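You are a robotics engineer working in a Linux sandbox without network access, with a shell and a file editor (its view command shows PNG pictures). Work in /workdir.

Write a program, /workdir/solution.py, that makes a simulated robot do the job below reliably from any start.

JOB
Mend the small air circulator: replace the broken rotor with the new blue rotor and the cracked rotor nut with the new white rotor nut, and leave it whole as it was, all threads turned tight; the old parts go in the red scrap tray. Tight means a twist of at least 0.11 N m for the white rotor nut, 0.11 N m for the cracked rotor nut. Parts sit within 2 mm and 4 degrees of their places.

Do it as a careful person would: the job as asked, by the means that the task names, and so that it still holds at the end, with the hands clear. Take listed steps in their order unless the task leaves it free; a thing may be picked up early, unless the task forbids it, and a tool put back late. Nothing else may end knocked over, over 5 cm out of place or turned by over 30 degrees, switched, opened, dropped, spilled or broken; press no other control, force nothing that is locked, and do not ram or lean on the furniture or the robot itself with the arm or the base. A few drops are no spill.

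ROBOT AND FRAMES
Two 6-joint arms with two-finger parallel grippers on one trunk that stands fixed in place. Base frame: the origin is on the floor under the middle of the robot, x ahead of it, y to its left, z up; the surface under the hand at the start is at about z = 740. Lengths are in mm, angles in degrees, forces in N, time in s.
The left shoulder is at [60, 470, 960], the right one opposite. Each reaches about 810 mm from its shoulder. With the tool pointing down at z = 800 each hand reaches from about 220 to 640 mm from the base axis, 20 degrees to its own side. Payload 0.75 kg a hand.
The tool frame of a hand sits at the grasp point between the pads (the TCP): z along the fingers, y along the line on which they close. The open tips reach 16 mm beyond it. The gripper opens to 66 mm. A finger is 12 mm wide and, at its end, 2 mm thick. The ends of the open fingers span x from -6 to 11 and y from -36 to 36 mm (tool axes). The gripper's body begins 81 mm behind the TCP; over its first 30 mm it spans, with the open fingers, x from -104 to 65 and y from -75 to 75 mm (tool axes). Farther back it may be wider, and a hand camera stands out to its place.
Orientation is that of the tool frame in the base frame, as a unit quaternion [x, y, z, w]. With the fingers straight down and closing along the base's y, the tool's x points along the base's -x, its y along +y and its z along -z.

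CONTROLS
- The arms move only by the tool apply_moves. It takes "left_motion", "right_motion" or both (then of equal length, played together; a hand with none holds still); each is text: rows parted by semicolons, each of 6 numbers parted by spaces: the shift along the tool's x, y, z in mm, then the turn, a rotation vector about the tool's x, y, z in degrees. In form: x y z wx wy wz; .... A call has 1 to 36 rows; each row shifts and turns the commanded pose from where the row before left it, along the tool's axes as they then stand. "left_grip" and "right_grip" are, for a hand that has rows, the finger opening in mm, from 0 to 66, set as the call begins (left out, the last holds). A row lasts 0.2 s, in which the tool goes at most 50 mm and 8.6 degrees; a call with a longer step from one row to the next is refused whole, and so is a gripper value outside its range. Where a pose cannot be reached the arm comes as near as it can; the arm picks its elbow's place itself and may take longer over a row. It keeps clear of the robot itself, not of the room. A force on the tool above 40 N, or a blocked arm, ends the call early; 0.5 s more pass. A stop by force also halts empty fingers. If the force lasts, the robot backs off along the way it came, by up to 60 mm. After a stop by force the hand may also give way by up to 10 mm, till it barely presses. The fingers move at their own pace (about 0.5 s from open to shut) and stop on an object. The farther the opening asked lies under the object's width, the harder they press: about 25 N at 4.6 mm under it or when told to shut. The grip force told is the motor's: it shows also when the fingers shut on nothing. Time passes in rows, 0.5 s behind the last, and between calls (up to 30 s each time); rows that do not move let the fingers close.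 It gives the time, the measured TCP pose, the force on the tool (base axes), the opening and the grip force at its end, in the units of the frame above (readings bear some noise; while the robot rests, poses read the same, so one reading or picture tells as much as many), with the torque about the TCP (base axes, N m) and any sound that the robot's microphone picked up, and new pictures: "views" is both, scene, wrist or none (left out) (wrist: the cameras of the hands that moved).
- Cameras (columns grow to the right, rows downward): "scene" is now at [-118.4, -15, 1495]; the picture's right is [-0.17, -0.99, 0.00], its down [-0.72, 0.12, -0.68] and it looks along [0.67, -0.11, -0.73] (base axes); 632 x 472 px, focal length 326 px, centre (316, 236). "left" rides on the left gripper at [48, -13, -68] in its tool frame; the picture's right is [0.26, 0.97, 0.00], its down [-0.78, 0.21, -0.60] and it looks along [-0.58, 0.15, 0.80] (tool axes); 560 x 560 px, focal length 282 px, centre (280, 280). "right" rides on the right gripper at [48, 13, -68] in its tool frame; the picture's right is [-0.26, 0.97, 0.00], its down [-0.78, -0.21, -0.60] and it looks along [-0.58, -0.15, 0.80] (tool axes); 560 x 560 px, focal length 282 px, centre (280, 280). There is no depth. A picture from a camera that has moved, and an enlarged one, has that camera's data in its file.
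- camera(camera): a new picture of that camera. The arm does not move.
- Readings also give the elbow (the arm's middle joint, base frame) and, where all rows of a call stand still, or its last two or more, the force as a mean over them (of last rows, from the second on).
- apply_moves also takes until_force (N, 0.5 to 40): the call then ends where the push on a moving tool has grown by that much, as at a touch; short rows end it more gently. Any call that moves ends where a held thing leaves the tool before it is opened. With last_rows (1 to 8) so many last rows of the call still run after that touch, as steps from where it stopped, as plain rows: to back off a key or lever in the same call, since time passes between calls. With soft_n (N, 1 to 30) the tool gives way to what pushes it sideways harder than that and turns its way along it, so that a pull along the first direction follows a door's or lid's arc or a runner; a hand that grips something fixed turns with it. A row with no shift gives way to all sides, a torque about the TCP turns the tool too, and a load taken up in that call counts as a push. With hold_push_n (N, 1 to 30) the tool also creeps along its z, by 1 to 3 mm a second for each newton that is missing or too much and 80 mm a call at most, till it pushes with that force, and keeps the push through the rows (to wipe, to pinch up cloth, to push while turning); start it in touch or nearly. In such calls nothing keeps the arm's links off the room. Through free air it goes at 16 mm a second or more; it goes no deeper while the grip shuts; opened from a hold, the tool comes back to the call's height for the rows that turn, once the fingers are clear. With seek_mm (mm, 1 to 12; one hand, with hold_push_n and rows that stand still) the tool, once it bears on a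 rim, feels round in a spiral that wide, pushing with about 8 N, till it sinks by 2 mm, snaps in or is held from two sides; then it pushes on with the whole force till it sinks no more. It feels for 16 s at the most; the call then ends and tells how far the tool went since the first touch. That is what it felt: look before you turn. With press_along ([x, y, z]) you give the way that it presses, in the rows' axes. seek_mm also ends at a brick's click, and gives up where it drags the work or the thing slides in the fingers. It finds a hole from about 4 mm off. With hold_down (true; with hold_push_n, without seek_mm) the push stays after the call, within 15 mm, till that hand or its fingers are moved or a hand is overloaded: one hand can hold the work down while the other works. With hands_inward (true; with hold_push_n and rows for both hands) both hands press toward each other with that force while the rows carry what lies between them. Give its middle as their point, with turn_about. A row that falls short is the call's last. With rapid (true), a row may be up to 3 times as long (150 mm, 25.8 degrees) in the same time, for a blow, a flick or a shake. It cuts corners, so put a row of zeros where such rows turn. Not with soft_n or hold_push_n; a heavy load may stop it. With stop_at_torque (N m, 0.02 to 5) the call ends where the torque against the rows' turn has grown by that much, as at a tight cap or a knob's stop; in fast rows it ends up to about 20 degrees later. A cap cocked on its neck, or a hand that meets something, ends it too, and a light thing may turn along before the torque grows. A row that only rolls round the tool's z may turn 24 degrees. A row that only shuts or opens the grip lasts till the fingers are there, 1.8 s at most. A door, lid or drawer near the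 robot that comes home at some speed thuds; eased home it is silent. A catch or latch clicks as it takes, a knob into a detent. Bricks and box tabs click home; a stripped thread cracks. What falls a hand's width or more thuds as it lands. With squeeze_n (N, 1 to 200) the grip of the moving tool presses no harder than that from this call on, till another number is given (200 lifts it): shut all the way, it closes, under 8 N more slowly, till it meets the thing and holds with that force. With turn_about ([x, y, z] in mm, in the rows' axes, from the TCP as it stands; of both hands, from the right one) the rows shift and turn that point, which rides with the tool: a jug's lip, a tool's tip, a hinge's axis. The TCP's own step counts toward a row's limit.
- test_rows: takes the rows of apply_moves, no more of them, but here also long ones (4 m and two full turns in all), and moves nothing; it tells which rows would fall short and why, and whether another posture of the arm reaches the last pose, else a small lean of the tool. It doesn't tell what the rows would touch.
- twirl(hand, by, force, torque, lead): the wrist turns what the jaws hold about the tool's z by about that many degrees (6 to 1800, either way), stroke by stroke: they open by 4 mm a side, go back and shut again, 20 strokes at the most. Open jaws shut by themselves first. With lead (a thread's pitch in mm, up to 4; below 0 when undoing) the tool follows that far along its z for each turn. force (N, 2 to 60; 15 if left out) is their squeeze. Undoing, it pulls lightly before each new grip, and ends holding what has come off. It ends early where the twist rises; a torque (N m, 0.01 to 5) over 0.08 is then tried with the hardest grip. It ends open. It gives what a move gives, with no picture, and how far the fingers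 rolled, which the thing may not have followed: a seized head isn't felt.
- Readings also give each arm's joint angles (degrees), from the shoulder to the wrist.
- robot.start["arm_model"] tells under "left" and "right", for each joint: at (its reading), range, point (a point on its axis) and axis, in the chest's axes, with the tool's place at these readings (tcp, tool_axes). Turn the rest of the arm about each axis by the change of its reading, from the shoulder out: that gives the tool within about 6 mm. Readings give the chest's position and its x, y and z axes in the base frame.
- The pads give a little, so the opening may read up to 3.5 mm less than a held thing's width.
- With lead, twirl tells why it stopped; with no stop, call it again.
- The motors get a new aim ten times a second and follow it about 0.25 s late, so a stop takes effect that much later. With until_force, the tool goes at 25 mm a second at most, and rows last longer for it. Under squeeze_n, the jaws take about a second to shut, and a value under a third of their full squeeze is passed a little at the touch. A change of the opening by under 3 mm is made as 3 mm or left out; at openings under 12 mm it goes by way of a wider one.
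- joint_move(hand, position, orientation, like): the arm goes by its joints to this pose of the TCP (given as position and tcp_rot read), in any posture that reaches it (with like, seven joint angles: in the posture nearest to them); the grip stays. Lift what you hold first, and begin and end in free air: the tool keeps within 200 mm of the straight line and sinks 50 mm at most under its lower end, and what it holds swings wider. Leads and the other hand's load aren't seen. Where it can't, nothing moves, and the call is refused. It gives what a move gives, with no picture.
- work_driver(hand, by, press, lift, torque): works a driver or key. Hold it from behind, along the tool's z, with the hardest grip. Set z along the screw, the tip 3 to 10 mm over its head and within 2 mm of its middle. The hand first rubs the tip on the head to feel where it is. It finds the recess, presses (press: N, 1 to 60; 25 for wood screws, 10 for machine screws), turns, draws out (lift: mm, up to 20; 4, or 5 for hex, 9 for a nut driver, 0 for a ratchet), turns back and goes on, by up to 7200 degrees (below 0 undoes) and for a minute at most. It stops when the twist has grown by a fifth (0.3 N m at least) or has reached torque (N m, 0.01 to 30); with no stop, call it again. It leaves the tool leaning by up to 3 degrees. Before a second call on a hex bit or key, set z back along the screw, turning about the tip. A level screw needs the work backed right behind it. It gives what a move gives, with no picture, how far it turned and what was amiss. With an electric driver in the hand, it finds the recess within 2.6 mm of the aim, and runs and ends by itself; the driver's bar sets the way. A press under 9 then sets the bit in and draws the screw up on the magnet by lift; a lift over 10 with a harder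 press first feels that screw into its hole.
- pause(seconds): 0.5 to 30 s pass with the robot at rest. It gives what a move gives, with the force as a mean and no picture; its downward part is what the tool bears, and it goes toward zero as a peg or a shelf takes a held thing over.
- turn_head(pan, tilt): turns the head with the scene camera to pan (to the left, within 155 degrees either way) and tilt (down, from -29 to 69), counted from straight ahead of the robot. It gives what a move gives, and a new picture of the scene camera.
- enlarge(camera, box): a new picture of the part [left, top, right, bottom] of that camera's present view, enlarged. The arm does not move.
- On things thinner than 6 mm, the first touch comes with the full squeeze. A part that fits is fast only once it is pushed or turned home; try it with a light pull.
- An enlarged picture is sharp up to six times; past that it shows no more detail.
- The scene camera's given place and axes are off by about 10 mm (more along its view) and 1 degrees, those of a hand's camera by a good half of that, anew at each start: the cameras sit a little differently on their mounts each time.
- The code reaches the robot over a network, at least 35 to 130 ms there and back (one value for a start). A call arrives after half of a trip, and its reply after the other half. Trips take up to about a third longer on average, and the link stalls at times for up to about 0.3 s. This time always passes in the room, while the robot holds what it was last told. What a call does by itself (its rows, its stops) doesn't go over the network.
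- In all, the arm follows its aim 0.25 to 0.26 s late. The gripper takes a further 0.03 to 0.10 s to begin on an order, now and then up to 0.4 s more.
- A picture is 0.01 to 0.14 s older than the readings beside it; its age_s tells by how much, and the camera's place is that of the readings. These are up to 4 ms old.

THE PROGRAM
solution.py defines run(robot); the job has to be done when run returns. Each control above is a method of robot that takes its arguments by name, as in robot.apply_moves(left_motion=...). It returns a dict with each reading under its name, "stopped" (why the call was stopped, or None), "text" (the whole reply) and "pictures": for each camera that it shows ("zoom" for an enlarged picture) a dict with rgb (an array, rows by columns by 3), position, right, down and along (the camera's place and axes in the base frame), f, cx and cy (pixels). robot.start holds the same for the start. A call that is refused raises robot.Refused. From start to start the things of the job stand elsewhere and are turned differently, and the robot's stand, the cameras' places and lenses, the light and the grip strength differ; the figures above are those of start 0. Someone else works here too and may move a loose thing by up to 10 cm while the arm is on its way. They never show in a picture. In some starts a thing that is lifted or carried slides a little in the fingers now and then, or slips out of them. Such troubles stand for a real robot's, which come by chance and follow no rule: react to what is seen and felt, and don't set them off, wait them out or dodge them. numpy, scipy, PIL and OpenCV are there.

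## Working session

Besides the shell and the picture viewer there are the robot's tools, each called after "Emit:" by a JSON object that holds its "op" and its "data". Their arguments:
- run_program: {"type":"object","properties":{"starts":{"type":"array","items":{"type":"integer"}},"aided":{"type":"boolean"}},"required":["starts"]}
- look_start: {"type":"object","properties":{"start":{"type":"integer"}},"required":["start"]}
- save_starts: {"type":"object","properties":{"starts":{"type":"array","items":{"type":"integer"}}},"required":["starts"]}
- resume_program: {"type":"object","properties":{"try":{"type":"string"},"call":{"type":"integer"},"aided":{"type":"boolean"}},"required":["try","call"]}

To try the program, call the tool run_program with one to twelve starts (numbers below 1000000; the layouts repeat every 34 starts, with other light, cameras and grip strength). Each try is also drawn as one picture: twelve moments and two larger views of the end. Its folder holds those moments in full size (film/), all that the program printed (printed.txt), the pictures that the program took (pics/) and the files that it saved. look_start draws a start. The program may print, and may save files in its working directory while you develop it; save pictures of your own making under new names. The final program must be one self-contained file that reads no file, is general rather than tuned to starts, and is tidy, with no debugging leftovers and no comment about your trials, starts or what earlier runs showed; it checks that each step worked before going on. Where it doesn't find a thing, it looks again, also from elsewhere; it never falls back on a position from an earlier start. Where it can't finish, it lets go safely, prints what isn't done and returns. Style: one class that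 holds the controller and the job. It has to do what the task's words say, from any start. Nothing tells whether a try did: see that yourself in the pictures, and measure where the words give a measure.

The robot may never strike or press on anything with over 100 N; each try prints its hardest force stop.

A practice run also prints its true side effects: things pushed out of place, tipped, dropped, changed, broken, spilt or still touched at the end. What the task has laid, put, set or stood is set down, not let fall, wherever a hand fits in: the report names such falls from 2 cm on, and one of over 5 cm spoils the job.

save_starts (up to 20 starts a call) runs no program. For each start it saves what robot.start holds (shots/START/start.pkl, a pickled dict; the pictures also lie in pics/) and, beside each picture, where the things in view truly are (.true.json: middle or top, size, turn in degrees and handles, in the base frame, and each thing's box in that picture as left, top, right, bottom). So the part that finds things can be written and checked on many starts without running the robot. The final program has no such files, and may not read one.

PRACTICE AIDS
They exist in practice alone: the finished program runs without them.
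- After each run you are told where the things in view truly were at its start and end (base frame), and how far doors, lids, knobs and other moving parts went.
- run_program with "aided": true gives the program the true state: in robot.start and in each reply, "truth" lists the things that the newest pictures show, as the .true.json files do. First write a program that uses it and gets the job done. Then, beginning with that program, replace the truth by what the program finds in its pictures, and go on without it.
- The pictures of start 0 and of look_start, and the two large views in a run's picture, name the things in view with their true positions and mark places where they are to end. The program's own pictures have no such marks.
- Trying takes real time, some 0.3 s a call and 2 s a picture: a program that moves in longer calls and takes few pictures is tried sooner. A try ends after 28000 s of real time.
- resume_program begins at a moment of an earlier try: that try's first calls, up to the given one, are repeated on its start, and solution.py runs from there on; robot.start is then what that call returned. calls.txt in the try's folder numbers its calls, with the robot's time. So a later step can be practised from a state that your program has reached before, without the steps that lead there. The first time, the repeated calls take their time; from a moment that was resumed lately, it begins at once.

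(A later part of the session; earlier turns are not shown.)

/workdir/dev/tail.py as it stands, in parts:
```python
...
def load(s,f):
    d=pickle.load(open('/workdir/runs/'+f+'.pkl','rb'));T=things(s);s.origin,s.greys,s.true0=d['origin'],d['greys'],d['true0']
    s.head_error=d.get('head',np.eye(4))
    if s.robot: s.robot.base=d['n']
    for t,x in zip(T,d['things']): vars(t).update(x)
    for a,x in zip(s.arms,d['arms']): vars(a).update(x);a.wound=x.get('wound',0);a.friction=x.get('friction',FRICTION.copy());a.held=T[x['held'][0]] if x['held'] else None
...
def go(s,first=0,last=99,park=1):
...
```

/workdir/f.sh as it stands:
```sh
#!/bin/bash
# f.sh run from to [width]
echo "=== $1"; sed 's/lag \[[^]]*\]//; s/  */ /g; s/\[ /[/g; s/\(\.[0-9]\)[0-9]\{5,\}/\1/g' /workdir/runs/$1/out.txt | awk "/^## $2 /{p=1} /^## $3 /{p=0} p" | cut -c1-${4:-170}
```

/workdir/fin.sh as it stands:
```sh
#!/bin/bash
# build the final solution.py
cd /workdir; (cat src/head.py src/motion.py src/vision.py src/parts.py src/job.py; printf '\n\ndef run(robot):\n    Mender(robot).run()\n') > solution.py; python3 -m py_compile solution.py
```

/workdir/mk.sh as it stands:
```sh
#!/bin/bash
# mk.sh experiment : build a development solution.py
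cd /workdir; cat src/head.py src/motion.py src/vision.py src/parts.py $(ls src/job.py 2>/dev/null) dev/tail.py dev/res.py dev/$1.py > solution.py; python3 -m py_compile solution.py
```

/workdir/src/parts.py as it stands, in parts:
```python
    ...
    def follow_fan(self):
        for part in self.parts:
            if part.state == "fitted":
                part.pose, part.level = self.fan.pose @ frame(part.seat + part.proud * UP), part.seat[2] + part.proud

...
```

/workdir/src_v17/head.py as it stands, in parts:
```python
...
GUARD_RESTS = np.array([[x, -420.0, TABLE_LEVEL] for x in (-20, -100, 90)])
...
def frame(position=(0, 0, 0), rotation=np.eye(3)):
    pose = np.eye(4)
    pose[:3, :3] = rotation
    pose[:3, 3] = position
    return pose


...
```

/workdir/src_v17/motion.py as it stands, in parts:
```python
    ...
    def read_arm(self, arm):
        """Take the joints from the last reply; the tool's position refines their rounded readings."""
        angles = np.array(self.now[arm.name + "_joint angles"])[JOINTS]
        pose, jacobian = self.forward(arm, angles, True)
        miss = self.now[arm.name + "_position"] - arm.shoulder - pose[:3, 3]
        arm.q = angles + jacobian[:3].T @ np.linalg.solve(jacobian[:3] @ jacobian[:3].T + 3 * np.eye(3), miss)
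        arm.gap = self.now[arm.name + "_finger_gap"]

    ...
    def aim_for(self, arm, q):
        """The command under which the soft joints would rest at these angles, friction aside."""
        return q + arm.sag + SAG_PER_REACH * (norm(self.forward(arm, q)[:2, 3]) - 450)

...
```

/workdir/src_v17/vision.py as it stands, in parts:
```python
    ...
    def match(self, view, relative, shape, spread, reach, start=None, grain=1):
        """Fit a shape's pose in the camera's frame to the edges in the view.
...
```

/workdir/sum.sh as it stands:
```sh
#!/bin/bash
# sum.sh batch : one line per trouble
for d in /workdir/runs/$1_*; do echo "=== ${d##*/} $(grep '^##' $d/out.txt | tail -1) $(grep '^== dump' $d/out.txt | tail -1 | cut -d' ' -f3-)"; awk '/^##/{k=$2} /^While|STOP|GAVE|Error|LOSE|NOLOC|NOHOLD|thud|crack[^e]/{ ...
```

```bash
cd /workdir && cat > dev/d6.py <<'E'
def main(s):
    load(s,'109_start417/s01');s.robot.base=608
    for a in s.arms:
        s.read_arm(a);a.command=s.aim_for(a,a.q);a.in_step=False
    s.old_nut.state=s.old_rotor.state='scrapped'
    for p in (s.new_nut,s.new_rotor): p.state='fitted';p.level=p.seat[2]
    s.new_nut.proud=0
    g=s.guard;g.state='loose';g.pose=frame(GUARD_RESTS[0]);g.level=-9
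    for p in s.pins: p.latched=False
    s.follow_fan()
    go(s,6,99)
VERBOSE=False
E
./mk.sh d6
```

```text
(no output)
```

Emit:
{"op": "resume_program", "data": {"try": "108_start417", "call": 608, "aided": true}}

```text
start 417: the program ran to its end; ended at 1530 s after 289 calls; force stops 0; side effects: none; picture: runs/110_start417/film.png
truly, at the start (base frame, mm): blue rotor middle [470.0, -11.0, 763.0], turned -90.0 degrees; front guard middle [420.0, -185.0, 864.0], turned -90.0 degrees; white rotor nut middle [427.0, -346.0, 758.0], turned 66.0 degrees; guard pin middle [420.0, -93.0, 854.0], turned -90.0 degrees; guard pin middle [420.0, -277.0, 854.0], turned -90.0 degrees; broken rotor middle [413.0, -188.0, 835.0], turned -90.0 degrees; cracked rotor nut middle [420.0, -185.0, 858.0], turned -90.0 degrees; red scrap tray top [400.0, 169.0, 753.0], turned -90.0 degrees; red scrap tray middle [400.0, 169.0, 760.0], turned -90.0 degrees; fan parts board middle [400.0, -120.0, 750.0], turned -90.0 degrees; small fan body middle [420.0, -185.0, 804.0], turned -90.0 degrees
truly, at the end (base frame, mm): blue rotor middle [420.0, -189.0, 835.0], turned -103.0 degrees; front guard middle [420.0, -185.0, 864.0], turned -90.0 degrees; white rotor nut middle [420.0, -185.0, 858.0], turned -158.0 degrees; guard pin middle [421.0, -93.0, 854.0], turned 43.0 degrees; guard pin middle [420.0, -277.0, 854.0], turned -80.0 degrees; broken rotor middle [426.0, 157.0, 767.0], turned -35.0 degrees; cracked rotor nut middle [318.0, 169.0, 762.0], turned 19.0 degrees; red scrap tray top [400.0, 169.0, 753.0], turned -90.0 degrees; small fan body middle [420.0, -185.0, 804.0], turned -90.0 degrees; red scrap tray middle [400.0, 169.0, 760.0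], turned -90.0 degrees; fan parts board middle [400.0, -120.0, 750.0], turned -90.0 degrees
```

```bash
cd /workdir && ./f.sh 110_start417 6 7 150 | grep -v 'loc fan\|survey\|loc guard ' | head -50
```

```text
=== 110_start417
## 6 fitting the guard
 613 NOLOC guard h4 s0.03 o0 [2.7 -420. -9. ] y71.4 t0.0 T [92, -422, -9] y1 t0
 SETBACK 613 []
While fitting the guard: the guard isn't seen on its rest.
 search guard [92. -423. -9.] y0.0 t0.0 T [92, -422, -9] y1 t0
 635 examine guard s0.85 mid [92.3 -421.1 11.2] t1 T [([92.0, -422.0, 12.0], 0)]
 planfallen right rel 0 tool tilt 1 q [-16. 36. 90. -3. 52. -3.] room 96
 planfallen right rel 0 tool tilt 1 q [-16. 36. 90. -3. 52. -3.] room 96
 642 lower [93. -420.8 28. ] to 28.2/1: [93. -420.8]
 shut 643 pt [93.1 -421. 28.2] F [-1.3 1.1 1.7] Mz 0.06 gap 40.3
 648 hold guard h49 s0.57 o4 d [-0.5 -0.7 0.1] [-0.4 0.6 -0.6] [-21.2 -418.2 21.1] y0.2 t0.8 T [-22, -419, 20] y0 t1
 search guard pin [-72. -321.5 -9. ] y-0.1 t0.0 T [-72, -328, -15] y1 t81 [-22, -512, -9] y11 t0
 671 examine guard pin s0.92 mid [-71.4 -327.1 -2.1] t80 T [([-72.0, -328.0, -2.0], 81), ([-22.0, -512.0, 3.0], 0)]
 671 approach right guard hd 4 lean 0 roll 0
 683 lower [-20.6 -420.4 29.9] to 25.4/1: 29.7/0.9 29.3/2.4 27.9/1.2 27.0/4.0 26.9/5.4 [-20.8 -419.8]
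 shut 684 pt [-20.7 -420.1 27.5] F [-0.9 0.4 8.5] Mz 0.03 gap 40.6
 690 hold guard h114 s0.87 o0 d [-0.1 0. -0.3] [-0.3 0.1 0.2] [89.2 -419.3 21.1] y0.1 t0.2 T [89, -420, 21] y0 t0
 search guard pin [-70.5 -326. -9. ] y-53.2 t0.0 T [-72, -328, -15] y1 t81 [91, -512, -9] y11 t0
 709 examine guard pin s0.90 mid [-71. -327.2 -2.1] t81 T [([-72.0, -328.0, -2.0], 81), ([91.0, -512.0, 3.0], 0)]
 planfallen right rel -80 tool tilt 1 q [-8. 17. 134. -2. 27. 165.] room 39
 planfallen right rel -80 tool tilt 1 q [-8. 17. 134. -2. 27. 165.] room 39
 716 lower [-66.2 -330.3 5. ] to 6.0/1: [-66.2 -330.3]
 shut 717 pt [-66.2 -330.3 5. ] F [-1.7 -1.2 0.1] Mz 0.03 gap 15.4
 723 NOHOLD guard pin h10 s0.33 o2 d [0. 0. 0.] [0. 0. 0.] [49. -161.4 28. ] y112.5 t0.3 T [48, -157, 19] y-76 t81
 search guard pin [44.5 -160.5 0. ] y112.5 t0.0 T [45, -157, -3] y-76 t81 [91, -512, -9] y11 t0
 742 examine guard pin s0.92 mid [45.6 -156.4 8.3] t80 T [([45.0, -157.0, 7.0], 81), ([91.0, -512.0, 3.0], 0)]
 planfallen right rel -30 tool tilt 50 q [-3. 45. 97. 49. 67. -140.] room 8
 planfallen right rel -30 tool tilt 50 q [-3. 45. 97. 49. 67. -140.] room 8
 747 lower [46.5 -161.6 10.1] to 11.2/1: [46.5 -161.6]
 shut 748 pt [46.6 -161.6 10. ] F [2.7 0.4 1.9] Mz 0.04 gap 15.7
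 757 hold guard pin h23 s1.00 o0 d [-0. -2. -0.] [0.2 0. 1.4] [90.2 -327. 22.8] y-171.2 t2.2 T [89, -327, 23] y136 t2
 785 land guard pin n28 z0 11 at [-0.4 -1.2 0.3 -0. ] end [-2.1 1.4 -8.3 -0. ] F2
 796 approach right guard hd 5 lean 0 roll 0
 805 lower [89.9 -418.4 29.5] to 25.8/1: 29.2/1.3 27.1/1.9 26.9/3.4 [89.7 -419.9]
 shut 806 pt [90.1 -419.6 27.7] F [-1.1 -0.3 9.3] Mz -0.02 gap 40.6
 813 hold guard h120 s0.91 o0 d [0.4 -0.2 0.2] [-0.7 -0.2 0.3] [-0.4 -0.3 125.5] y-0.6 t0.3 T [0, 0, 125] y-1 t0
 838 land guard n22 z0 10 at [0.1 -0.6 0.4 -0. ] end [0.2 -0.3 -5.3 0. ] F2 <[2 9] A[387 75] z[2.7 2.5] T[(-2, 0), (-2, 0)]> <[2 9] A[387 75] z[5.3 5.
 842 lower [0.4 -0.1 95.9] to 92.2/3: 94.1/0.9 94.1/3.0 93.8/3.7 93.7/5.1 [0.3 0.1]
== dump s07 call 852 t 1472.2
```

```bash
cd /workdir && cp -r src src_v18 && ./mk.sh y2
```

```text
(no output)
```

Emit:
{"op": "run_program", "data": {"starts": [424,425,426,427,428,429,430,431,432,433,434,435], "aided": true}}

```text
start 424: the program ran to its end; ended at 1096 s after 695 calls; force stops 0; side effects: none; picture: runs/111_start424/film.png
truly, at the start (base frame, mm): blue rotor middle [520.0, 39.0, 763.0], turned -90.0 degrees; front guard middle [470.0, -135.0, 864.0], turned -90.0 degrees; white rotor nut middle [301.0, -111.0, 758.0], turned -113.0 degrees; guard pin middle [470.0, -43.0, 854.0], turned -90.0 degrees; guard pin middle [470.0, -227.0, 854.0], turned -90.0 degrees; broken rotor middle [463.0, -138.0, 835.0], turned -90.0 degrees; cracked rotor nut middle [470.0, -135.0, 858.0], turned -90.0 degrees; red scrap tray top [450.0, 219.0, 753.0], turned -90.0 degrees; small fan body middle [470.0, -135.0, 804.0], turned -90.0 degrees; red scrap tray middle [450.0, 219.0, 760.0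], turned -90.0 degrees; fan parts board middle [450.0, -70.0, 750.0], turned -90.0 degrees
truly, at the end (base frame, mm): blue rotor middle [466.0, -138.0, 835.0], turned -138.0 degrees; front guard middle [468.0, -136.0, 864.0], turned -90.0 degrees; white rotor nut middle [469.0, -136.0, 858.0], turned 154.0 degrees; guard pin middle [469.0, -44.0, 854.0], turned -108.0 degrees; guard pin middle [468.0, -228.0, 854.0], turned -80.0 degrees; broken rotor middle [474.0, 207.0, 767.0], turned -36.0 degrees; cracked rotor nut middle [374.0, 217.0, 762.0], turned 16.0 degrees; red scrap tray top [450.0, 219.0, 753.0], turned -90.0 degrees; red scrap tray middle [450.0, 219.0, 760.0], turned -90.0 degrees; small fan body middle [469.0, -136.0, 804.0], turned -90.0 degrees

start 425: the program ran to its end; ended at 1214 s after 760 calls; force stops 0; side effects: none; picture: runs/111_start425/film.png
truly, at the start (base frame, mm): blue rotor middle [570.0, -11.0, 763.0], turned -90.0 degrees; front guard middle [520.0, -185.0, 864.0], turned -90.0 degrees; white rotor nut middle [387.0, -115.0, 758.0], turned 53.0 degrees; guard pin middle [520.0, -93.0, 854.0], turned -90.0 degrees; guard pin middle [520.0, -277.0, 854.0], turned -90.0 degrees; broken rotor middle [513.0, -188.0, 835.0], turned -90.0 degrees; cracked rotor nut middle [520.0, -185.0, 858.0], turned -90.0 degrees; red scrap tray top [500.0, 169.0, 753.0], turned -90.0 degrees; small fan body middle [520.0, -185.0, 804.0], turned -90.0 degrees; red scrap tray middle [500.0, 169.0, 760.0], turned -90.0 degrees; fan parts board middle [500.0, -120.0, 750.0], turned -90.0 degrees; small air circulator leaflet middle [823.0, -194.0, 873.0], turned -98.0 degrees
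truly, at the end (base frame, mm): blue rotor middle [507.0, -193.0, 835.0], turned -149.0 degrees; front guard middle [510.0, -191.0, 864.0], turned -91.0 degrees; white rotor nut middle [510.0, -191.0, 858.0], turned 97.0 degrees; guard pin middle [512.0, -99.0, 854.0], turned -95.0 degrees; guard pin middle [509.0, -283.0, 854.0], turned -118.0 degrees; broken rotor middle [526.0, 161.0, 767.0], turned -1.0 degrees; cracked rotor nut middle [422.0, 167.0, 762.0], turned 4.0 degrees; red scrap tray top [500.0, 169.0, 753.0], turned -90.0 degrees; red scrap tray middle [500.0, 169.0, 760.0], turned -90.0 degrees; small fan body middle [510.0, -191.0, 804.0], turned -91.0 degrees

start 426: the program ran to its end; ended at 1077 s after 698 calls; force stops 0; side effects: none; picture: runs/111_start426/film.png
truly, at the start (base frame, mm): blue rotor middle [520.0, 39.0, 763.0], turned -90.0 degrees; front guard middle [470.0, -135.0, 864.0], turned -90.0 degrees; white rotor nut middle [297.0, -171.0, 758.0], turned -9.0 degrees; guard pin middle [470.0, -43.0, 854.0], turned -90.0 degrees; guard pin middle [470.0, -227.0, 854.0], turned -90.0 degrees; broken rotor middle [463.0, -138.0, 835.0], turned -90.0 degrees; cracked rotor nut middle [470.0, -135.0, 858.0], turned -90.0 degrees; red scrap tray top [450.0, 219.0, 753.0], turned -90.0 degrees; small fan body middle [470.0, -135.0, 804.0], turned -90.0 degrees; fan parts board middle [450.0, -70.0, 750.0], turned -90.0 degrees; red scrap tray middle [450.0, 219.0, 760.0], turned -90.0 degrees
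truly, at the end (base frame, mm): blue rotor middle [469.0, -138.0, 835.0], turned -132.0 degrees; front guard middle [471.0, -135.0, 864.0], turned -90.0 degrees; guard pin middle [470.0, -43.0, 854.0], turned -84.0 degrees; guard pin middle [471.0, -227.0, 854.0], turned -71.0 degrees; broken rotor middle [476.0, 207.0, 767.0], turned -36.0 degrees; cracked rotor nut middle [375.0, 216.0, 762.0], turned 19.0 degrees; red scrap tray top [450.0, 219.0, 753.0], turned -90.0 degrees; red scrap tray middle [450.0, 219.0, 760.0], turned -90.0 degrees; small fan body middle [470.0, -135.0, 804.0], turned -90.0 degrees

start 427: the program ran to its end; ended at 1169 s after 711 calls; force stops 0; side effects: none; picture: runs/111_start427/film.png
truly, at the start (base frame, mm): blue rotor middle [470.0, 89.0, 763.0], turned -90.0 degrees; front guard middle [420.0, -85.0, 864.0], turned -90.0 degrees; white rotor nut middle [399.0, -265.0, 758.0], turned 4.0 degrees; guard pin middle [420.0, 7.0, 854.0], turned -90.0 degrees; guard pin middle [420.0, -177.0, 854.0], turned -90.0 degrees; broken rotor middle [413.0, -88.0, 835.0], turned -90.0 degrees; red scrap tray top [400.0, 269.0, 753.0], turned -90.0 degrees; small fan body middle [420.0, -85.0, 804.0], turned -90.0 degrees; fan parts board middle [400.0, -20.0, 750.0], turned -90.0 degrees; red scrap tray middle [400.0, 269.0, 760.0], turned -90.0 degrees
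truly, at the end (base frame, mm): blue rotor middle [419.0, -89.0, 835.0], turned -104.0 degrees; front guard middle [420.0, -86.0, 864.0], turned -91.0 degrees; white rotor nut middle [419.0, -86.0, 858.0], turned 23.0 degrees; guard pin middle [420.0, 6.0, 854.0], turned -87.0 degrees; guard pin middle [418.0, -178.0, 854.0], turned -100.0 degrees; broken rotor middle [419.0, 260.0, 767.0], turned -93.0 degrees; cracked rotor nut middle [324.0, 264.0, 762.0], turned 38.0 degrees; red scrap tray top [400.0, 269.0, 753.0], turned -90.0 degrees; red scrap tray middle [400.0, 269.0, 760.0], turned -90.0 degrees; small fan body middle [419.0, -86.0, 804.0], turned -91.0 degrees

start 428: the program ran to its end; ended at 1041 s after 666 calls; force stops 0; side effects: none; picture: runs/111_start428/film.png
truly, at the start (base frame, mm): blue rotor middle [499.0, 98.0, 763.0], turned -90.0 degrees; front guard middle [470.0, -85.0, 864.0], turned -90.0 degrees; white rotor nut middle [335.0, -107.0, 758.0], turned -148.0 degrees; guard pin middle [470.0, 7.0, 854.0], turned -90.0 degrees; guard pin middle [470.0, -177.0, 854.0], turned -90.0 degrees; broken rotor middle [463.0, -88.0, 835.0], turned -90.0 degrees; red scrap tray top [450.0, 269.0, 753.0], turned -90.0 degrees; fan parts board middle [450.0, -20.0, 750.0], turned -90.0 degrees; small fan body middle [470.0, -85.0, 804.0], turned -90.0 degrees; red scrap tray middle [450.0, 269.0, 760.0], turned -90.0 degrees
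truly, at the end (base frame, mm): blue rotor middle [467.0, -88.0, 835.0], turned -116.0 degrees; front guard middle [468.0, -84.0, 864.0], turned -91.0 degrees; white rotor nut middle [468.0, -84.0, 858.0], turned -143.0 degrees; guard pin middle [469.0, 8.0, 854.0], turned -99.0 degrees; guard pin middle [467.0, -176.0, 854.0], turned -126.0 degrees; broken rotor middle [472.0, 263.0, 767.0], turned -107.0 degrees; cracked rotor nut middle [374.0, 265.0, 762.0], turned 52.0 degrees; red scrap tray top [450.0, 269.0, 753.0], turned -90.0 degrees; red scrap tray middle [450.0, 269.0, 760.0], turned -90.0 degrees

start 429: the program ran to its end; ended at 1051 s after 664 calls; force stops 0; side effects: none; picture: runs/111_start429/film.png
truly, at the start (base frame, mm): blue rotor middle [470.0, -11.0, 763.0], turned -90.0 degrees; front guard middle [420.0, -185.0, 864.0], turned -90.0 degrees; white rotor nut middle [363.0, -21.0, 758.0], turned 14.0 degrees; guard pin middle [420.0, -93.0, 854.0], turned -90.0 degrees; guard pin middle [420.0, -277.0, 854.0], turned -90.0 degrees; broken rotor middle [413.0, -188.0, 835.0], turned -90.0 degrees; cracked rotor nut middle [420.0, -185.0, 858.0], turned -90.0 degrees; red scrap tray top [400.0, 169.0, 753.0], turned -90.0 degrees; small fan body middle [420.0, -185.0, 804.0], turned -90.0 degrees; red scrap tray middle [400.0, 169.0, 760.0], turned -90.0 degrees; fan parts board middle [400.0, -120.0, 750.0], turned -90.0 degrees; small air circulator leaflet middle [696.0, -169.0, 873.0], turned -96.0 degrees
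truly, at the end (base frame, mm): blue rotor middle [420.0, -189.0, 835.0], turned -102.0 degrees; front guard middle [421.0, -185.0, 864.0], turned -91.0 degrees; guard pin middle [422.0, -94.0, 854.0], turned -102.0 degrees; guard pin middle [419.0, -278.0, 854.0], turned -91.0 degrees; broken rotor middle [426.0, 159.0, 767.0], turned -36.0 degrees; cracked rotor nut middle [323.0, 163.0, 762.0], turned 13.0 degrees; red scrap tray top [400.0, 169.0, 753.0], turned -90.0 degrees; small fan body middle [421.0, -186.0, 804.0], turned -91.0 degrees; red scrap tray middle [400.0, 169.0, 760.0], turned -90.0 degrees; fan parts board middle [400.0, -120.0, 750.0], turned -90.0 degrees

start 430: the program ran to its end; ended at 1080 s after 695 calls; force stops 0; side effects: none; picture: runs/111_start430/film.png
truly, at the start (base frame, mm): blue rotor middle [570.0, -11.0, 763.0], turned -90.0 degrees; front guard middle [520.0, -185.0, 864.0], turned -90.0 degrees; white rotor nut middle [405.0, -328.0, 758.0], turned -147.0 degrees; guard pin middle [520.0, -93.0, 854.0], turned -90.0 degrees; guard pin middle [520.0, -277.0, 854.0], turned -90.0 degrees; broken rotor middle [513.0, -188.0, 835.0], turned -90.0 degrees; red scrap tray top [500.0, 169.0, 753.0], turned -90.0 degrees; small fan body middle [520.0, -185.0, 804.0], turned -90.0 degrees; red scrap tray middle [500.0, 169.0, 760.0], turned -90.0 degrees; fan parts board middle [500.0, -120.0, 750.0], turned -90.0 degrees
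truly, at the end (base frame, mm): blue rotor middle [515.0, -187.0, 835.0], turned -157.0 degrees; front guard middle [518.0, -186.0, 864.0], turned -88.0 degrees; white rotor nut middle [518.0, -186.0, 858.0], turned 147.0 degrees; guard pin middle [516.0, -94.0, 854.0], turned -100.0 degrees; guard pin middle [520.0, -277.0, 854.0], turned -145.0 degrees; broken rotor middle [525.0, 164.0, 767.0], turned -39.0 degrees; cracked rotor nut middle [421.0, 167.0, 762.0], turned 8.0 degrees; red scrap tray top [500.0, 169.0, 753.0], turned -90.0 degrees; red scrap tray middle [500.0, 169.0, 760.0], turned -90.0 degrees; small fan body middle [518.0, -186.0, 804.0], turned -89.0 degrees

start 431: the program ran to its end; ended at 1038 s after 646 calls; force stops 0; side effects: none; picture: runs/111_start431/film.png
truly, at the start (base frame, mm): blue rotor middle [470.0, -11.0, 763.0], turned -90.0 degrees; front guard middle [420.0, -185.0, 864.0], turned -90.0 degrees; white rotor nut middle [396.0, -319.0, 758.0], turned -69.0 degrees; guard pin middle [420.0, -277.0, 854.0], turned -90.0 degrees; broken rotor middle [413.0, -188.0, 835.0], turned -90.0 degrees; cracked rotor nut middle [420.0, -185.0, 858.0], turned -90.0 degrees; red scrap tray top [400.0, 169.0, 753.0], turned -90.0 degrees; small fan body middle [420.0, -185.0, 804.0], turned -90.0 degrees; red scrap tray middle [400.0, 169.0, 760.0], turned -90.0 degrees; fan parts board middle [400.0, -120.0, 750.0], turned -90.0 degrees
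truly, at the end (base frame, mm): blue rotor middle [420.0, -188.0, 835.0], turned -107.0 degrees; front guard middle [422.0, -185.0, 864.0], turned -92.0 degrees; guard pin middle [424.0, -93.0, 854.0], turned -104.0 degrees; guard pin middle [418.0, -277.0, 854.0], turned -108.0 degrees; broken rotor middle [426.0, 157.0, 767.0], turned -35.0 degrees; cracked rotor nut middle [323.0, 166.0, 762.0], turned 19.0 degrees; red scrap tray top [400.0, 169.0, 753.0], turned -90.0 degrees; small fan body middle [421.0, -185.0, 804.0], turned -92.0 degrees; red scrap tray middle [400.0, 169.0, 760.0], turned -90.0 degrees; fan parts board middle [400.0, -120.0, 750.0], turned -90.0 degrees

start 432: the program ran to its end; ended at 1167 s after 705 calls; force stops 0; side effects: none; picture: runs/111_start432/film.png
truly, at the start (base frame, mm): blue rotor middle [520.0, -11.0, 763.0], turned -90.0 degrees; front guard middle [470.0, -185.0, 864.0], turned -90.0 degrees; white rotor nut middle [440.0, -368.0, 758.0], turned 33.0 degrees; guard pin middle [470.0, -93.0, 854.0], turned -90.0 degrees; guard pin middle [470.0, -277.0, 854.0], turned -90.0 degrees; broken rotor middle [463.0, -188.0, 835.0], turned -90.0 degrees; cracked rotor nut middle [470.0, -185.0, 858.0], turned -90.0 degrees; red scrap tray top [450.0, 169.0, 753.0], turned -90.0 degrees; fan parts board middle [450.0, -120.0, 750.0], turned -90.0 degrees; red scrap tray middle [450.0, 169.0, 760.0], turned -90.0 degrees; small fan body middle [470.0, -185.0, 804.0], turned -90.0 degrees
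truly, at the end (base frame, mm): blue rotor middle [467.0, -188.0, 835.0], turned -130.0 degrees; front guard middle [469.0, -184.0, 864.0], turned -89.0 degrees; guard pin middle [468.0, -93.0, 854.0], turned -78.0 degrees; guard pin middle [470.0, -277.0, 854.0], turned -79.0 degrees; broken rotor middle [476.0, 156.0, 767.0], turned -37.0 degrees; cracked rotor nut middle [376.0, 165.0, 762.0], turned 11.0 degrees; red scrap tray top [450.0, 169.0, 753.0], turned -90.0 degrees; small fan body middle [469.0, -185.0, 804.0], turned -89.0 degrees; red scrap tray middle [450.0, 169.0, 760.0], turned -90.0 degrees; fan parts board middle [450.0, -120.0, 750.0], turned -90.0 degrees

start 433: the program ran to its end; ended at 1245 s after 741 calls; force stops 0; side effects: none; picture: runs/111_start433/film.png
truly, at the start (base frame, mm): blue rotor middle [470.0, 89.0, 763.0], turned -90.0 degrees; front guard middle [420.0, -85.0, 864.0], turned -90.0 degrees; white rotor nut middle [279.0, -223.0, 758.0], turned -132.0 degrees; guard pin middle [420.0, -177.0, 854.0], turned -90.0 degrees; broken rotor middle [413.0, -88.0, 835.0], turned -90.0 degrees; red scrap tray top [400.0, 269.0, 753.0], turned -90.0 degrees; fan parts board middle [400.0, -20.0, 750.0], turned -90.0 degrees; small fan body middle [420.0, -85.0, 804.0], turned -90.0 degrees; red scrap tray middle [400.0, 269.0, 760.0], turned -90.0 degrees; small air circulator leaflet middle [702.0, -101.0, 873.0], turned -94.0 degrees
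truly, at the end (base frame, mm): blue rotor middle [414.0, -90.0, 835.0], turned -131.0 degrees; front guard middle [416.0, -87.0, 864.0], turned -87.0 degrees; guard pin middle [412.0, 5.0, 854.0], turned -96.0 degrees; guard pin middle [421.0, -179.0, 854.0], turned -90.0 degrees; broken rotor middle [419.0, 263.0, 767.0], turned -90.0 degrees; cracked rotor nut middle [325.0, 266.0, 762.0], turned -11.0 degrees; red scrap tray top [400.0, 269.0, 753.0], turned -90.0 degrees; red scrap tray middle [400.0, 269.0, 760.0], turned -90.0 degrees; small fan body middle [416.0, -87.0, 804.0], turned -87.0 degrees

start 434: the program ran to its end; ended at 1148 s after 698 calls; force stops 0; side effects: none; picture: runs/111_start434/film.png
truly, at the start (base frame, mm): blue rotor middle [520.0, 139.0, 763.0], turned -90.0 degrees; front guard middle [470.0, -35.0, 864.0], turned -90.0 degrees; white rotor nut middle [490.0, -213.0, 758.0], turned -116.0 degrees; guard pin middle [470.0, 57.0, 854.0], turned -90.0 degrees; guard pin middle [470.0, -127.0, 854.0], turned -90.0 degrees; broken rotor middle [463.0, -38.0, 835.0], turned -90.0 degrees; cracked rotor nut middle [470.0, -35.0, 858.0], turned -90.0 degrees; red scrap tray top [450.0, 319.0, 753.0], turned -90.0 degrees; fan parts board middle [450.0, 30.0, 750.0], turned -90.0 degrees; small fan body middle [470.0, -35.0, 804.0], turned -90.0 degrees; red scrap tray middle [450.0, 319.0, 760.0], turned -90.0 degrees
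truly, at the end (base frame, mm): blue rotor middle [459.0, -43.0, 835.0], turned -131.0 degrees; front guard middle [461.0, -41.0, 864.0], turned -89.0 degrees; white rotor nut middle [461.0, -41.0, 858.0], turned -113.0 degrees; guard pin middle [460.0, 51.0, 854.0], turned -84.0 degrees; guard pin middle [463.0, -133.0, 854.0], turned -79.0 degrees; broken rotor middle [472.0, 308.0, 767.0], turned -74.0 degrees; cracked rotor nut middle [373.0, 314.0, 762.0], turned -141.0 degrees; red scrap tray top [450.0, 318.0, 753.0], turned -90.0 degrees; red scrap tray middle [450.0, 318.0, 760.0], turned -90.0 degrees

start 435: the program ran to its end; ended at 1097 s after 683 calls; force stops 0; side effects: none; picture: runs/111_start435/film.png
truly, at the start (base frame, mm): blue rotor middle [520.0, 39.0, 763.0], turned -90.0 degrees; front guard middle [470.0, -135.0, 864.0], turned -90.0 degrees; white rotor nut middle [313.0, -213.0, 758.0], turned 137.0 degrees; guard pin middle [470.0, -227.0, 854.0], turned -90.0 degrees; broken rotor middle [463.0, -138.0, 835.0], turned -90.0 degrees; cracked rotor nut middle [470.0, -135.0, 858.0], turned -90.0 degrees; red scrap tray top [450.0, 219.0, 753.0], turned -90.0 degrees; small fan body middle [470.0, -135.0, 804.0], turned -90.0 degrees; red scrap tray middle [450.0, 219.0, 760.0], turned -90.0 degrees; fan parts board middle [450.0, -70.0, 750.0], turned -90.0 degrees
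truly, at the end (base frame, mm): blue rotor middle [467.0, -139.0, 835.0], turned -111.0 degrees; front guard middle [468.0, -135.0, 864.0], turned -88.0 degrees; guard pin middle [465.0, -43.0, 854.0], turned -87.0 degrees; guard pin middle [471.0, -227.0, 854.0], turned -106.0 degrees; broken rotor middle [477.0, 207.0, 767.0], turned -36.0 degrees; cracked rotor nut middle [374.0, 214.0, 762.0], turned 20.0 degrees; red scrap tray top [450.0, 219.0, 753.0], turned -90.0 degrees; red scrap tray middle [450.0, 219.0, 760.0], turned -90.0 degrees; small fan body middle [468.0, -135.0, 804.0], turned -88.0 degrees
```

```bash
cd /workdir && ./sum.sh 111 150 10
```

```text
=== 111_start424 ## 8 checking the work s09 call 695 t 1095.8
=== 111_start425 ## 8 checking the work s09 call 760 t 1214.0
 [3] STOP 311 apply_moves stopped in row 5 (right hand): the held thing left the tool; the commanded pose is now the measured one
 [3] LOSE broken rotor [-7.2 -3.8 87.6] y-21.1 t3.3
 [3] While putting the broken rotor in the tray: the broken rotor slipped out of the fingers.
 [3] STOP 341 apply_moves stopped in row 6 (right hand): the held thing left the tool; the commanded pose is now the measured one
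 [3] LOSE broken rotor [-10.8 -6.1 91.4] y15.0 t0.9
 [3] While putting the broken rotor in the tray: the broken rotor slipped out of the fingers.
=== 111_start426 ## 8 checking the work s09 call 698 t 1076.7
=== 111_start427 ## 8 checking the work s09 call 711 t 1168.5
 [5] 388 NOLOC white rotor nut h4 s0.06 o1 [12.4 -168.4 0. ] y0.0 t0.0 T [40, -181, 0] y97 t0
 [5] While screwing the white nut on tight: the white rotor nut isn't where it was seen.
=== 111_start428 ## 8 checking the work s09 call 666 t 1040.7
=== 111_start429 ## 8 checking the work s09 call 664 t 1050.8
=== 111_start430 ## 8 checking the work s09 call 695 t 1079.8
=== 111_start431 ## 8 checking the work s09 call 646 t 1037.4
=== 111_start432 ## 8 checking the work s09 call 705 t 1166.3
=== 111_start433 ## 8 checking the work s09 call 741 t 1244.5
 [2] 273 NOLOC cracked rotor nut h17 s0.25 o1 [-171.9 85.7 -0.1] y67.7 t0.5 T [-75, 44, 0] y73 t0
 [2] While putting the cracked rotor nut in the tray: the cracked rotor nut isn't where it was seen.
=== 111_start434 ## 8 checking the work s09 call 698 t 1147.6
 [2] 266 NOLOC cracked rotor nut h0 s0.00 o0 [-186. 12.4 -0. ] y135.4 t0.0 T [-105, 111, 0] y133 t0
 [2] While putting the cracked rotor nut in the tray: the cracked rotor nut isn't where it was seen.
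=== 111_start435 ## 8 checking the work s09 call 683 t 1097.2
 [1] 111 NOLOC guard pin h23 s0.50 o0 [-1.2 94.1 93.4] y0.4 t0.1 T [-2, 92, 94] y1 t0
```

```bash
cd /workdir && ./f.sh 111_start425 3 4 170 | grep -v "loc fan's\|survey" | head -40; grep -h 'LOSE broken rotor' runs/{09,1}*/out.txt | awk '{print $4,$5,$6,$7,$8}' | tr '\n' ';' | cut -c1-1500
```

```text
=== 111_start425
## 3 putting the broken rotor in the tray
 299 approach right broken rotor hd 32 lean 0 roll 0
 304 loc broken rotor h102 s0.76 o1 [-0. -0. 71.6] y-21.1 t0.1 T [-7, -3, 72] y0 t0
 309 lower [0.9 -0.2 94.7] to 94.0/1: 94.6/-0.4 [-1.1 -0.4]
 shut 310 pt [-0.8 -0.2 94.6] F [0.2 0.4 1.5] Mz -0.03 gap 30.8
 STOP 311 apply_moves stopped in row 5 (right hand): the held thing left the tool; the commanded pose is now the measured one
 LOSE broken rotor [-7.2 -3.8 87.6] y-21.1 t3.3
 SETBACK 312 [('broken rotor', 'fallen', '[-4.9 -2.4 0. ] y0.0 t0.0', '[-11, -11, 72] y36 t1')]
While putting the broken rotor in the tray: the broken rotor slipped out of the fingers.
 322 loc fan h167 s0.93 o0 [-9.3 -4.9 0.2] y0.5 t0.1 T [-9, -5, 0] y1 t0
 331 examine broken rotor s0.79 mid [-9.4 -4.3 86. ] t0 T [([-13.0, -12.0, 86.0], 0)]
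 planfallen right rel 0 tool tilt 0 q [31. 42. 65. 2. 74. -3.] room -11
 planfallen right rel 0 tool tilt 0 q [31. 42. 65. 2. 74. -3.] room -11
 339 lower [-10.1 -4.4 95.3] to 95.0/1: [-10.1 -4.4]
 shut 340 pt [-9.1 -4.5 95.3] F [-0.9 -0.6 -0.3] Mz -0.01 gap 30.8
 STOP 341 apply_moves stopped in row 6 (right hand): the held thing left the tool; the commanded pose is now the measured one
 LOSE broken rotor [-10.8 -6.1 91.4] y15.0 t0.9
 SETBACK 342 [('broken rotor', 'fallen', '[-9. -4.7 0. ] y0.0 t0.0', '[-13, -12, 72] y38 t0')]
While putting the broken rotor in the tray: the broken rotor slipped out of the fingers.
 351 loc fan h165 s0.93 o0 [-8.9 -4.7 0.1] y0.5 t0.1 T [-9, -5, 0] y1 t0
 360 examine broken rotor s0.79 mid [-8.9 -4.1 85.6] t0 T [([-13.0, -12.0, 86.0], 0)]
 planfallen right rel 0 tool tilt 0 q [31. 42. 64. 2. 74. 1.] room -12
 planfallen right rel 0 tool tilt 0 q [31. 42. 64. 2. 74. 1.] room -12
 369 lower [-9. -5. 95.7] to 94.6/1: 94.9/0.6 [-8.4 -4.2]
 shut 370 pt [-8.5 -3.9 94.7] F [1.9 -0.6 4.2] Mz 0.05 gap 30.6
 375 hold broken rotor h89 s0.77 o0 d [-0.1 0.2 -0.1] [0.1 0. 0.1] [-160. 179.6 28.6] y43.3 t0.3 T [-160, 171, 29] y65 t0
 381 approach left broken rotor hd -58 lean 0 roll 0
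 385 loc broken rotor h119 s0.83 o0 [-159.3 178.2 -0.6] y42.9 t0.2 T [-161, 172, 0] y64 t0
 389 lower [-159.5 178.4 24. ] to 21.8/1: 22.3/1.4 [-158.2 177.2]
 shut 390 pt [-159. 177.9 20.4] F [-4.2 8. 2.2] Mz 0.02 gap 29.9
 395 loc scrap tray h73 s0.91 o2 [-23. 350.9 1.8] y-0.2 t1.0 T [-20, 354, 0] y0 t0
 398 hold broken rotor h85 s0.81 o0 d [0. -0.1 -0.1] [-0.4 0. -0.4] [7.6 350.1 36.7] y67.9 t0.1 T [10, 344, 36] y89 t1
 405 loc scrap tray h80 s1.00 o7 [-20.2 350.7 1.3] y-0.2 t1.9 T [-20, 354, 0] y0 t0
 tint broken rotor 0.44 [5.8 324.7 20.9] T [6, 346, 4] y89 t0
== dump s04 call 405 t 694.8
[-7.2 -3.8 87.6] y-21.1 t3.3;[-10.8 -6.1 91.4] y15.0 t0.9;
```

```bash
cd /workdir && python3 - <<'E'
import glob,re
for d in sorted(glob.glob('runs/107_*')+glob.glob('runs/111_*')):
    last=(0,0);k=0;out=[]
    for l in open(d+'/out.txt'):
        if l.startswith('## '): k=l.split()[1]
        m=re.match(r"\s*(\d+) loc fan.* T \[(-?\d+), (-?\d+),",l)
        if m:
            p=(int(m[2]),int(m[3]))
            if abs(p[0]-last[0])+abs(p[1]-last[1])>3: out.append(f"s{k}@{m[1]}:{p[0]-last[0]},{p[1]-last[1]}")
            last=p
    if out: print(d[-3:],*out)
import pickle
L=pickle.load(open('runs/111_start425/log.pkl','rb'))
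for i in (310,311,312,313,341,342,371,372):
    n,a,r,_=L[i]
    print(i,n,a.get('right_grip'),a.get('right_motion','')[:0],r.get('right_position'),r.get('right_wrist_force'),r.get('right_finger_gap'),r.get('right_joint angles'),(r.get('stopped') or '')[:20],r.get('sound'))
print(L[312][1].get('right_motion'))
E
sed -n '/def rise/,/^$/p' src/motion.py
```

```text
400 s5@633:3,-6
409 s5@463:-2,-2
425 s3@319:-9,-5
433 s2@308:43,46 s2@346:-46,-47
310 apply_moves 0.0  [520.1, -185.4, 856.1] [0.2, 0.4, 1.5] 30.8 [30.9, 44.6, 0.0, 60.1, 2.3, 76.0, -0.1]  None
311 apply_moves None  [515.7, -187.7, 873.8] [-2.3, -1.8, -9.2] 5.3 [30.9, 44.9, 0.0, 56.1, 2.4, 82.6, -0.1] stopped in row 5 (ri None
312 joint_move None  [514.5, -188.3, 872.1] [-3.8, -2.0, -5.7] 5.3 [30.9, 45.0, 0.0, 56.3, 2.3, 82.7, -0.1]  None
313 apply_moves None  [514.5, -188.3, 872.0] [-2.5, -1.8, -5.9] 5.3 [30.9, 45.0, 0.0, 56.3, 2.3, 82.7, -0.1]  None
341 apply_moves None  [511.3, -190.4, 876.1] [-0.4, -0.2, -1.9] 0.0 [31.1, 41.5, 0.0, 62.0, 2.0, 77.8, -2.8] stopped in row 6 (ri None
342 joint_move None  [510.5, -190.7, 876.2] [-6.0, -3.0, -0.2] 0.0 [31.1, 41.5, 0.0, 62.0, 2.0, 78.1, -2.8]  None
371 apply_moves None  [512.2, -189.0, 876.8] [-0.2, -0.7, -3.4] 30.6 [31.1, 41.7, 0.0, 61.5, 2.1, 78.0, 0.8]  None
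372 apply_moves None  [512.2, -189.0, 922.9] [0.7, 0.5, -3.0] 30.6 [31.0, 40.1, 0.0, 55.3, 2.2, 86.0, 0.9]  None
None
    def rise(self, arm, distance, **options):
        here = self.tool(arm)
        self.move(arm, self.raised(arm, here, here[2, 3] + distance), free=False, **options)
```

```bash
cd /workdir && ./fin.sh && cp solution.py old/solution_v18.py && awk 'length>120' solution.py | wc -l && grep -n 'truth\|open(\|pickle\|print(' solution.py; sed -n 1,22p solution.py
```

```text
0
2116:                print("While %s: %s." % (name, setback))
2136:                print("Not done: %s." % "; ".join(name for name, _ in steps[k:]))
2138:        print("The air circulator is mended.")
"""Mend the small air circulator: exchange its rotor and rotor nut, and close it again.

Places are given in the work frame: its origin is on the parts board under the fan's
shaft, its axes run along the board's edges. Each arm is calibrated against the fan
with its own camera, and every part is measured in the hand before it is fitted.
"""
from contextlib import suppress
from functools import partial
from types import SimpleNamespace

import cv2
import numpy as np
from numpy.linalg import inv, norm
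from scipy.spatial.transform import Rotation

# The arms: the six joints in use, their friction and sag (degrees) and stiffness (N mm / degree).
JOINTS = [0, 1, 3, 4, 5, 6]
FRICTION = np.array([0.25, 0.55, 0.55, 0.1, 0.15, 0.25])
SAG = np.array([0, -0.92, -0.6, 0, 0, 0])
SAG_PER_REACH = np.array([0, -0.0027, -0.0005, 0, 0, 0])
STIFFNESS = np.array([750, 4600, 3950, 180, 650, 180])
# Calibration: the camera on the hand (6), the joint offsets (6) and the arm's mount (6).
```

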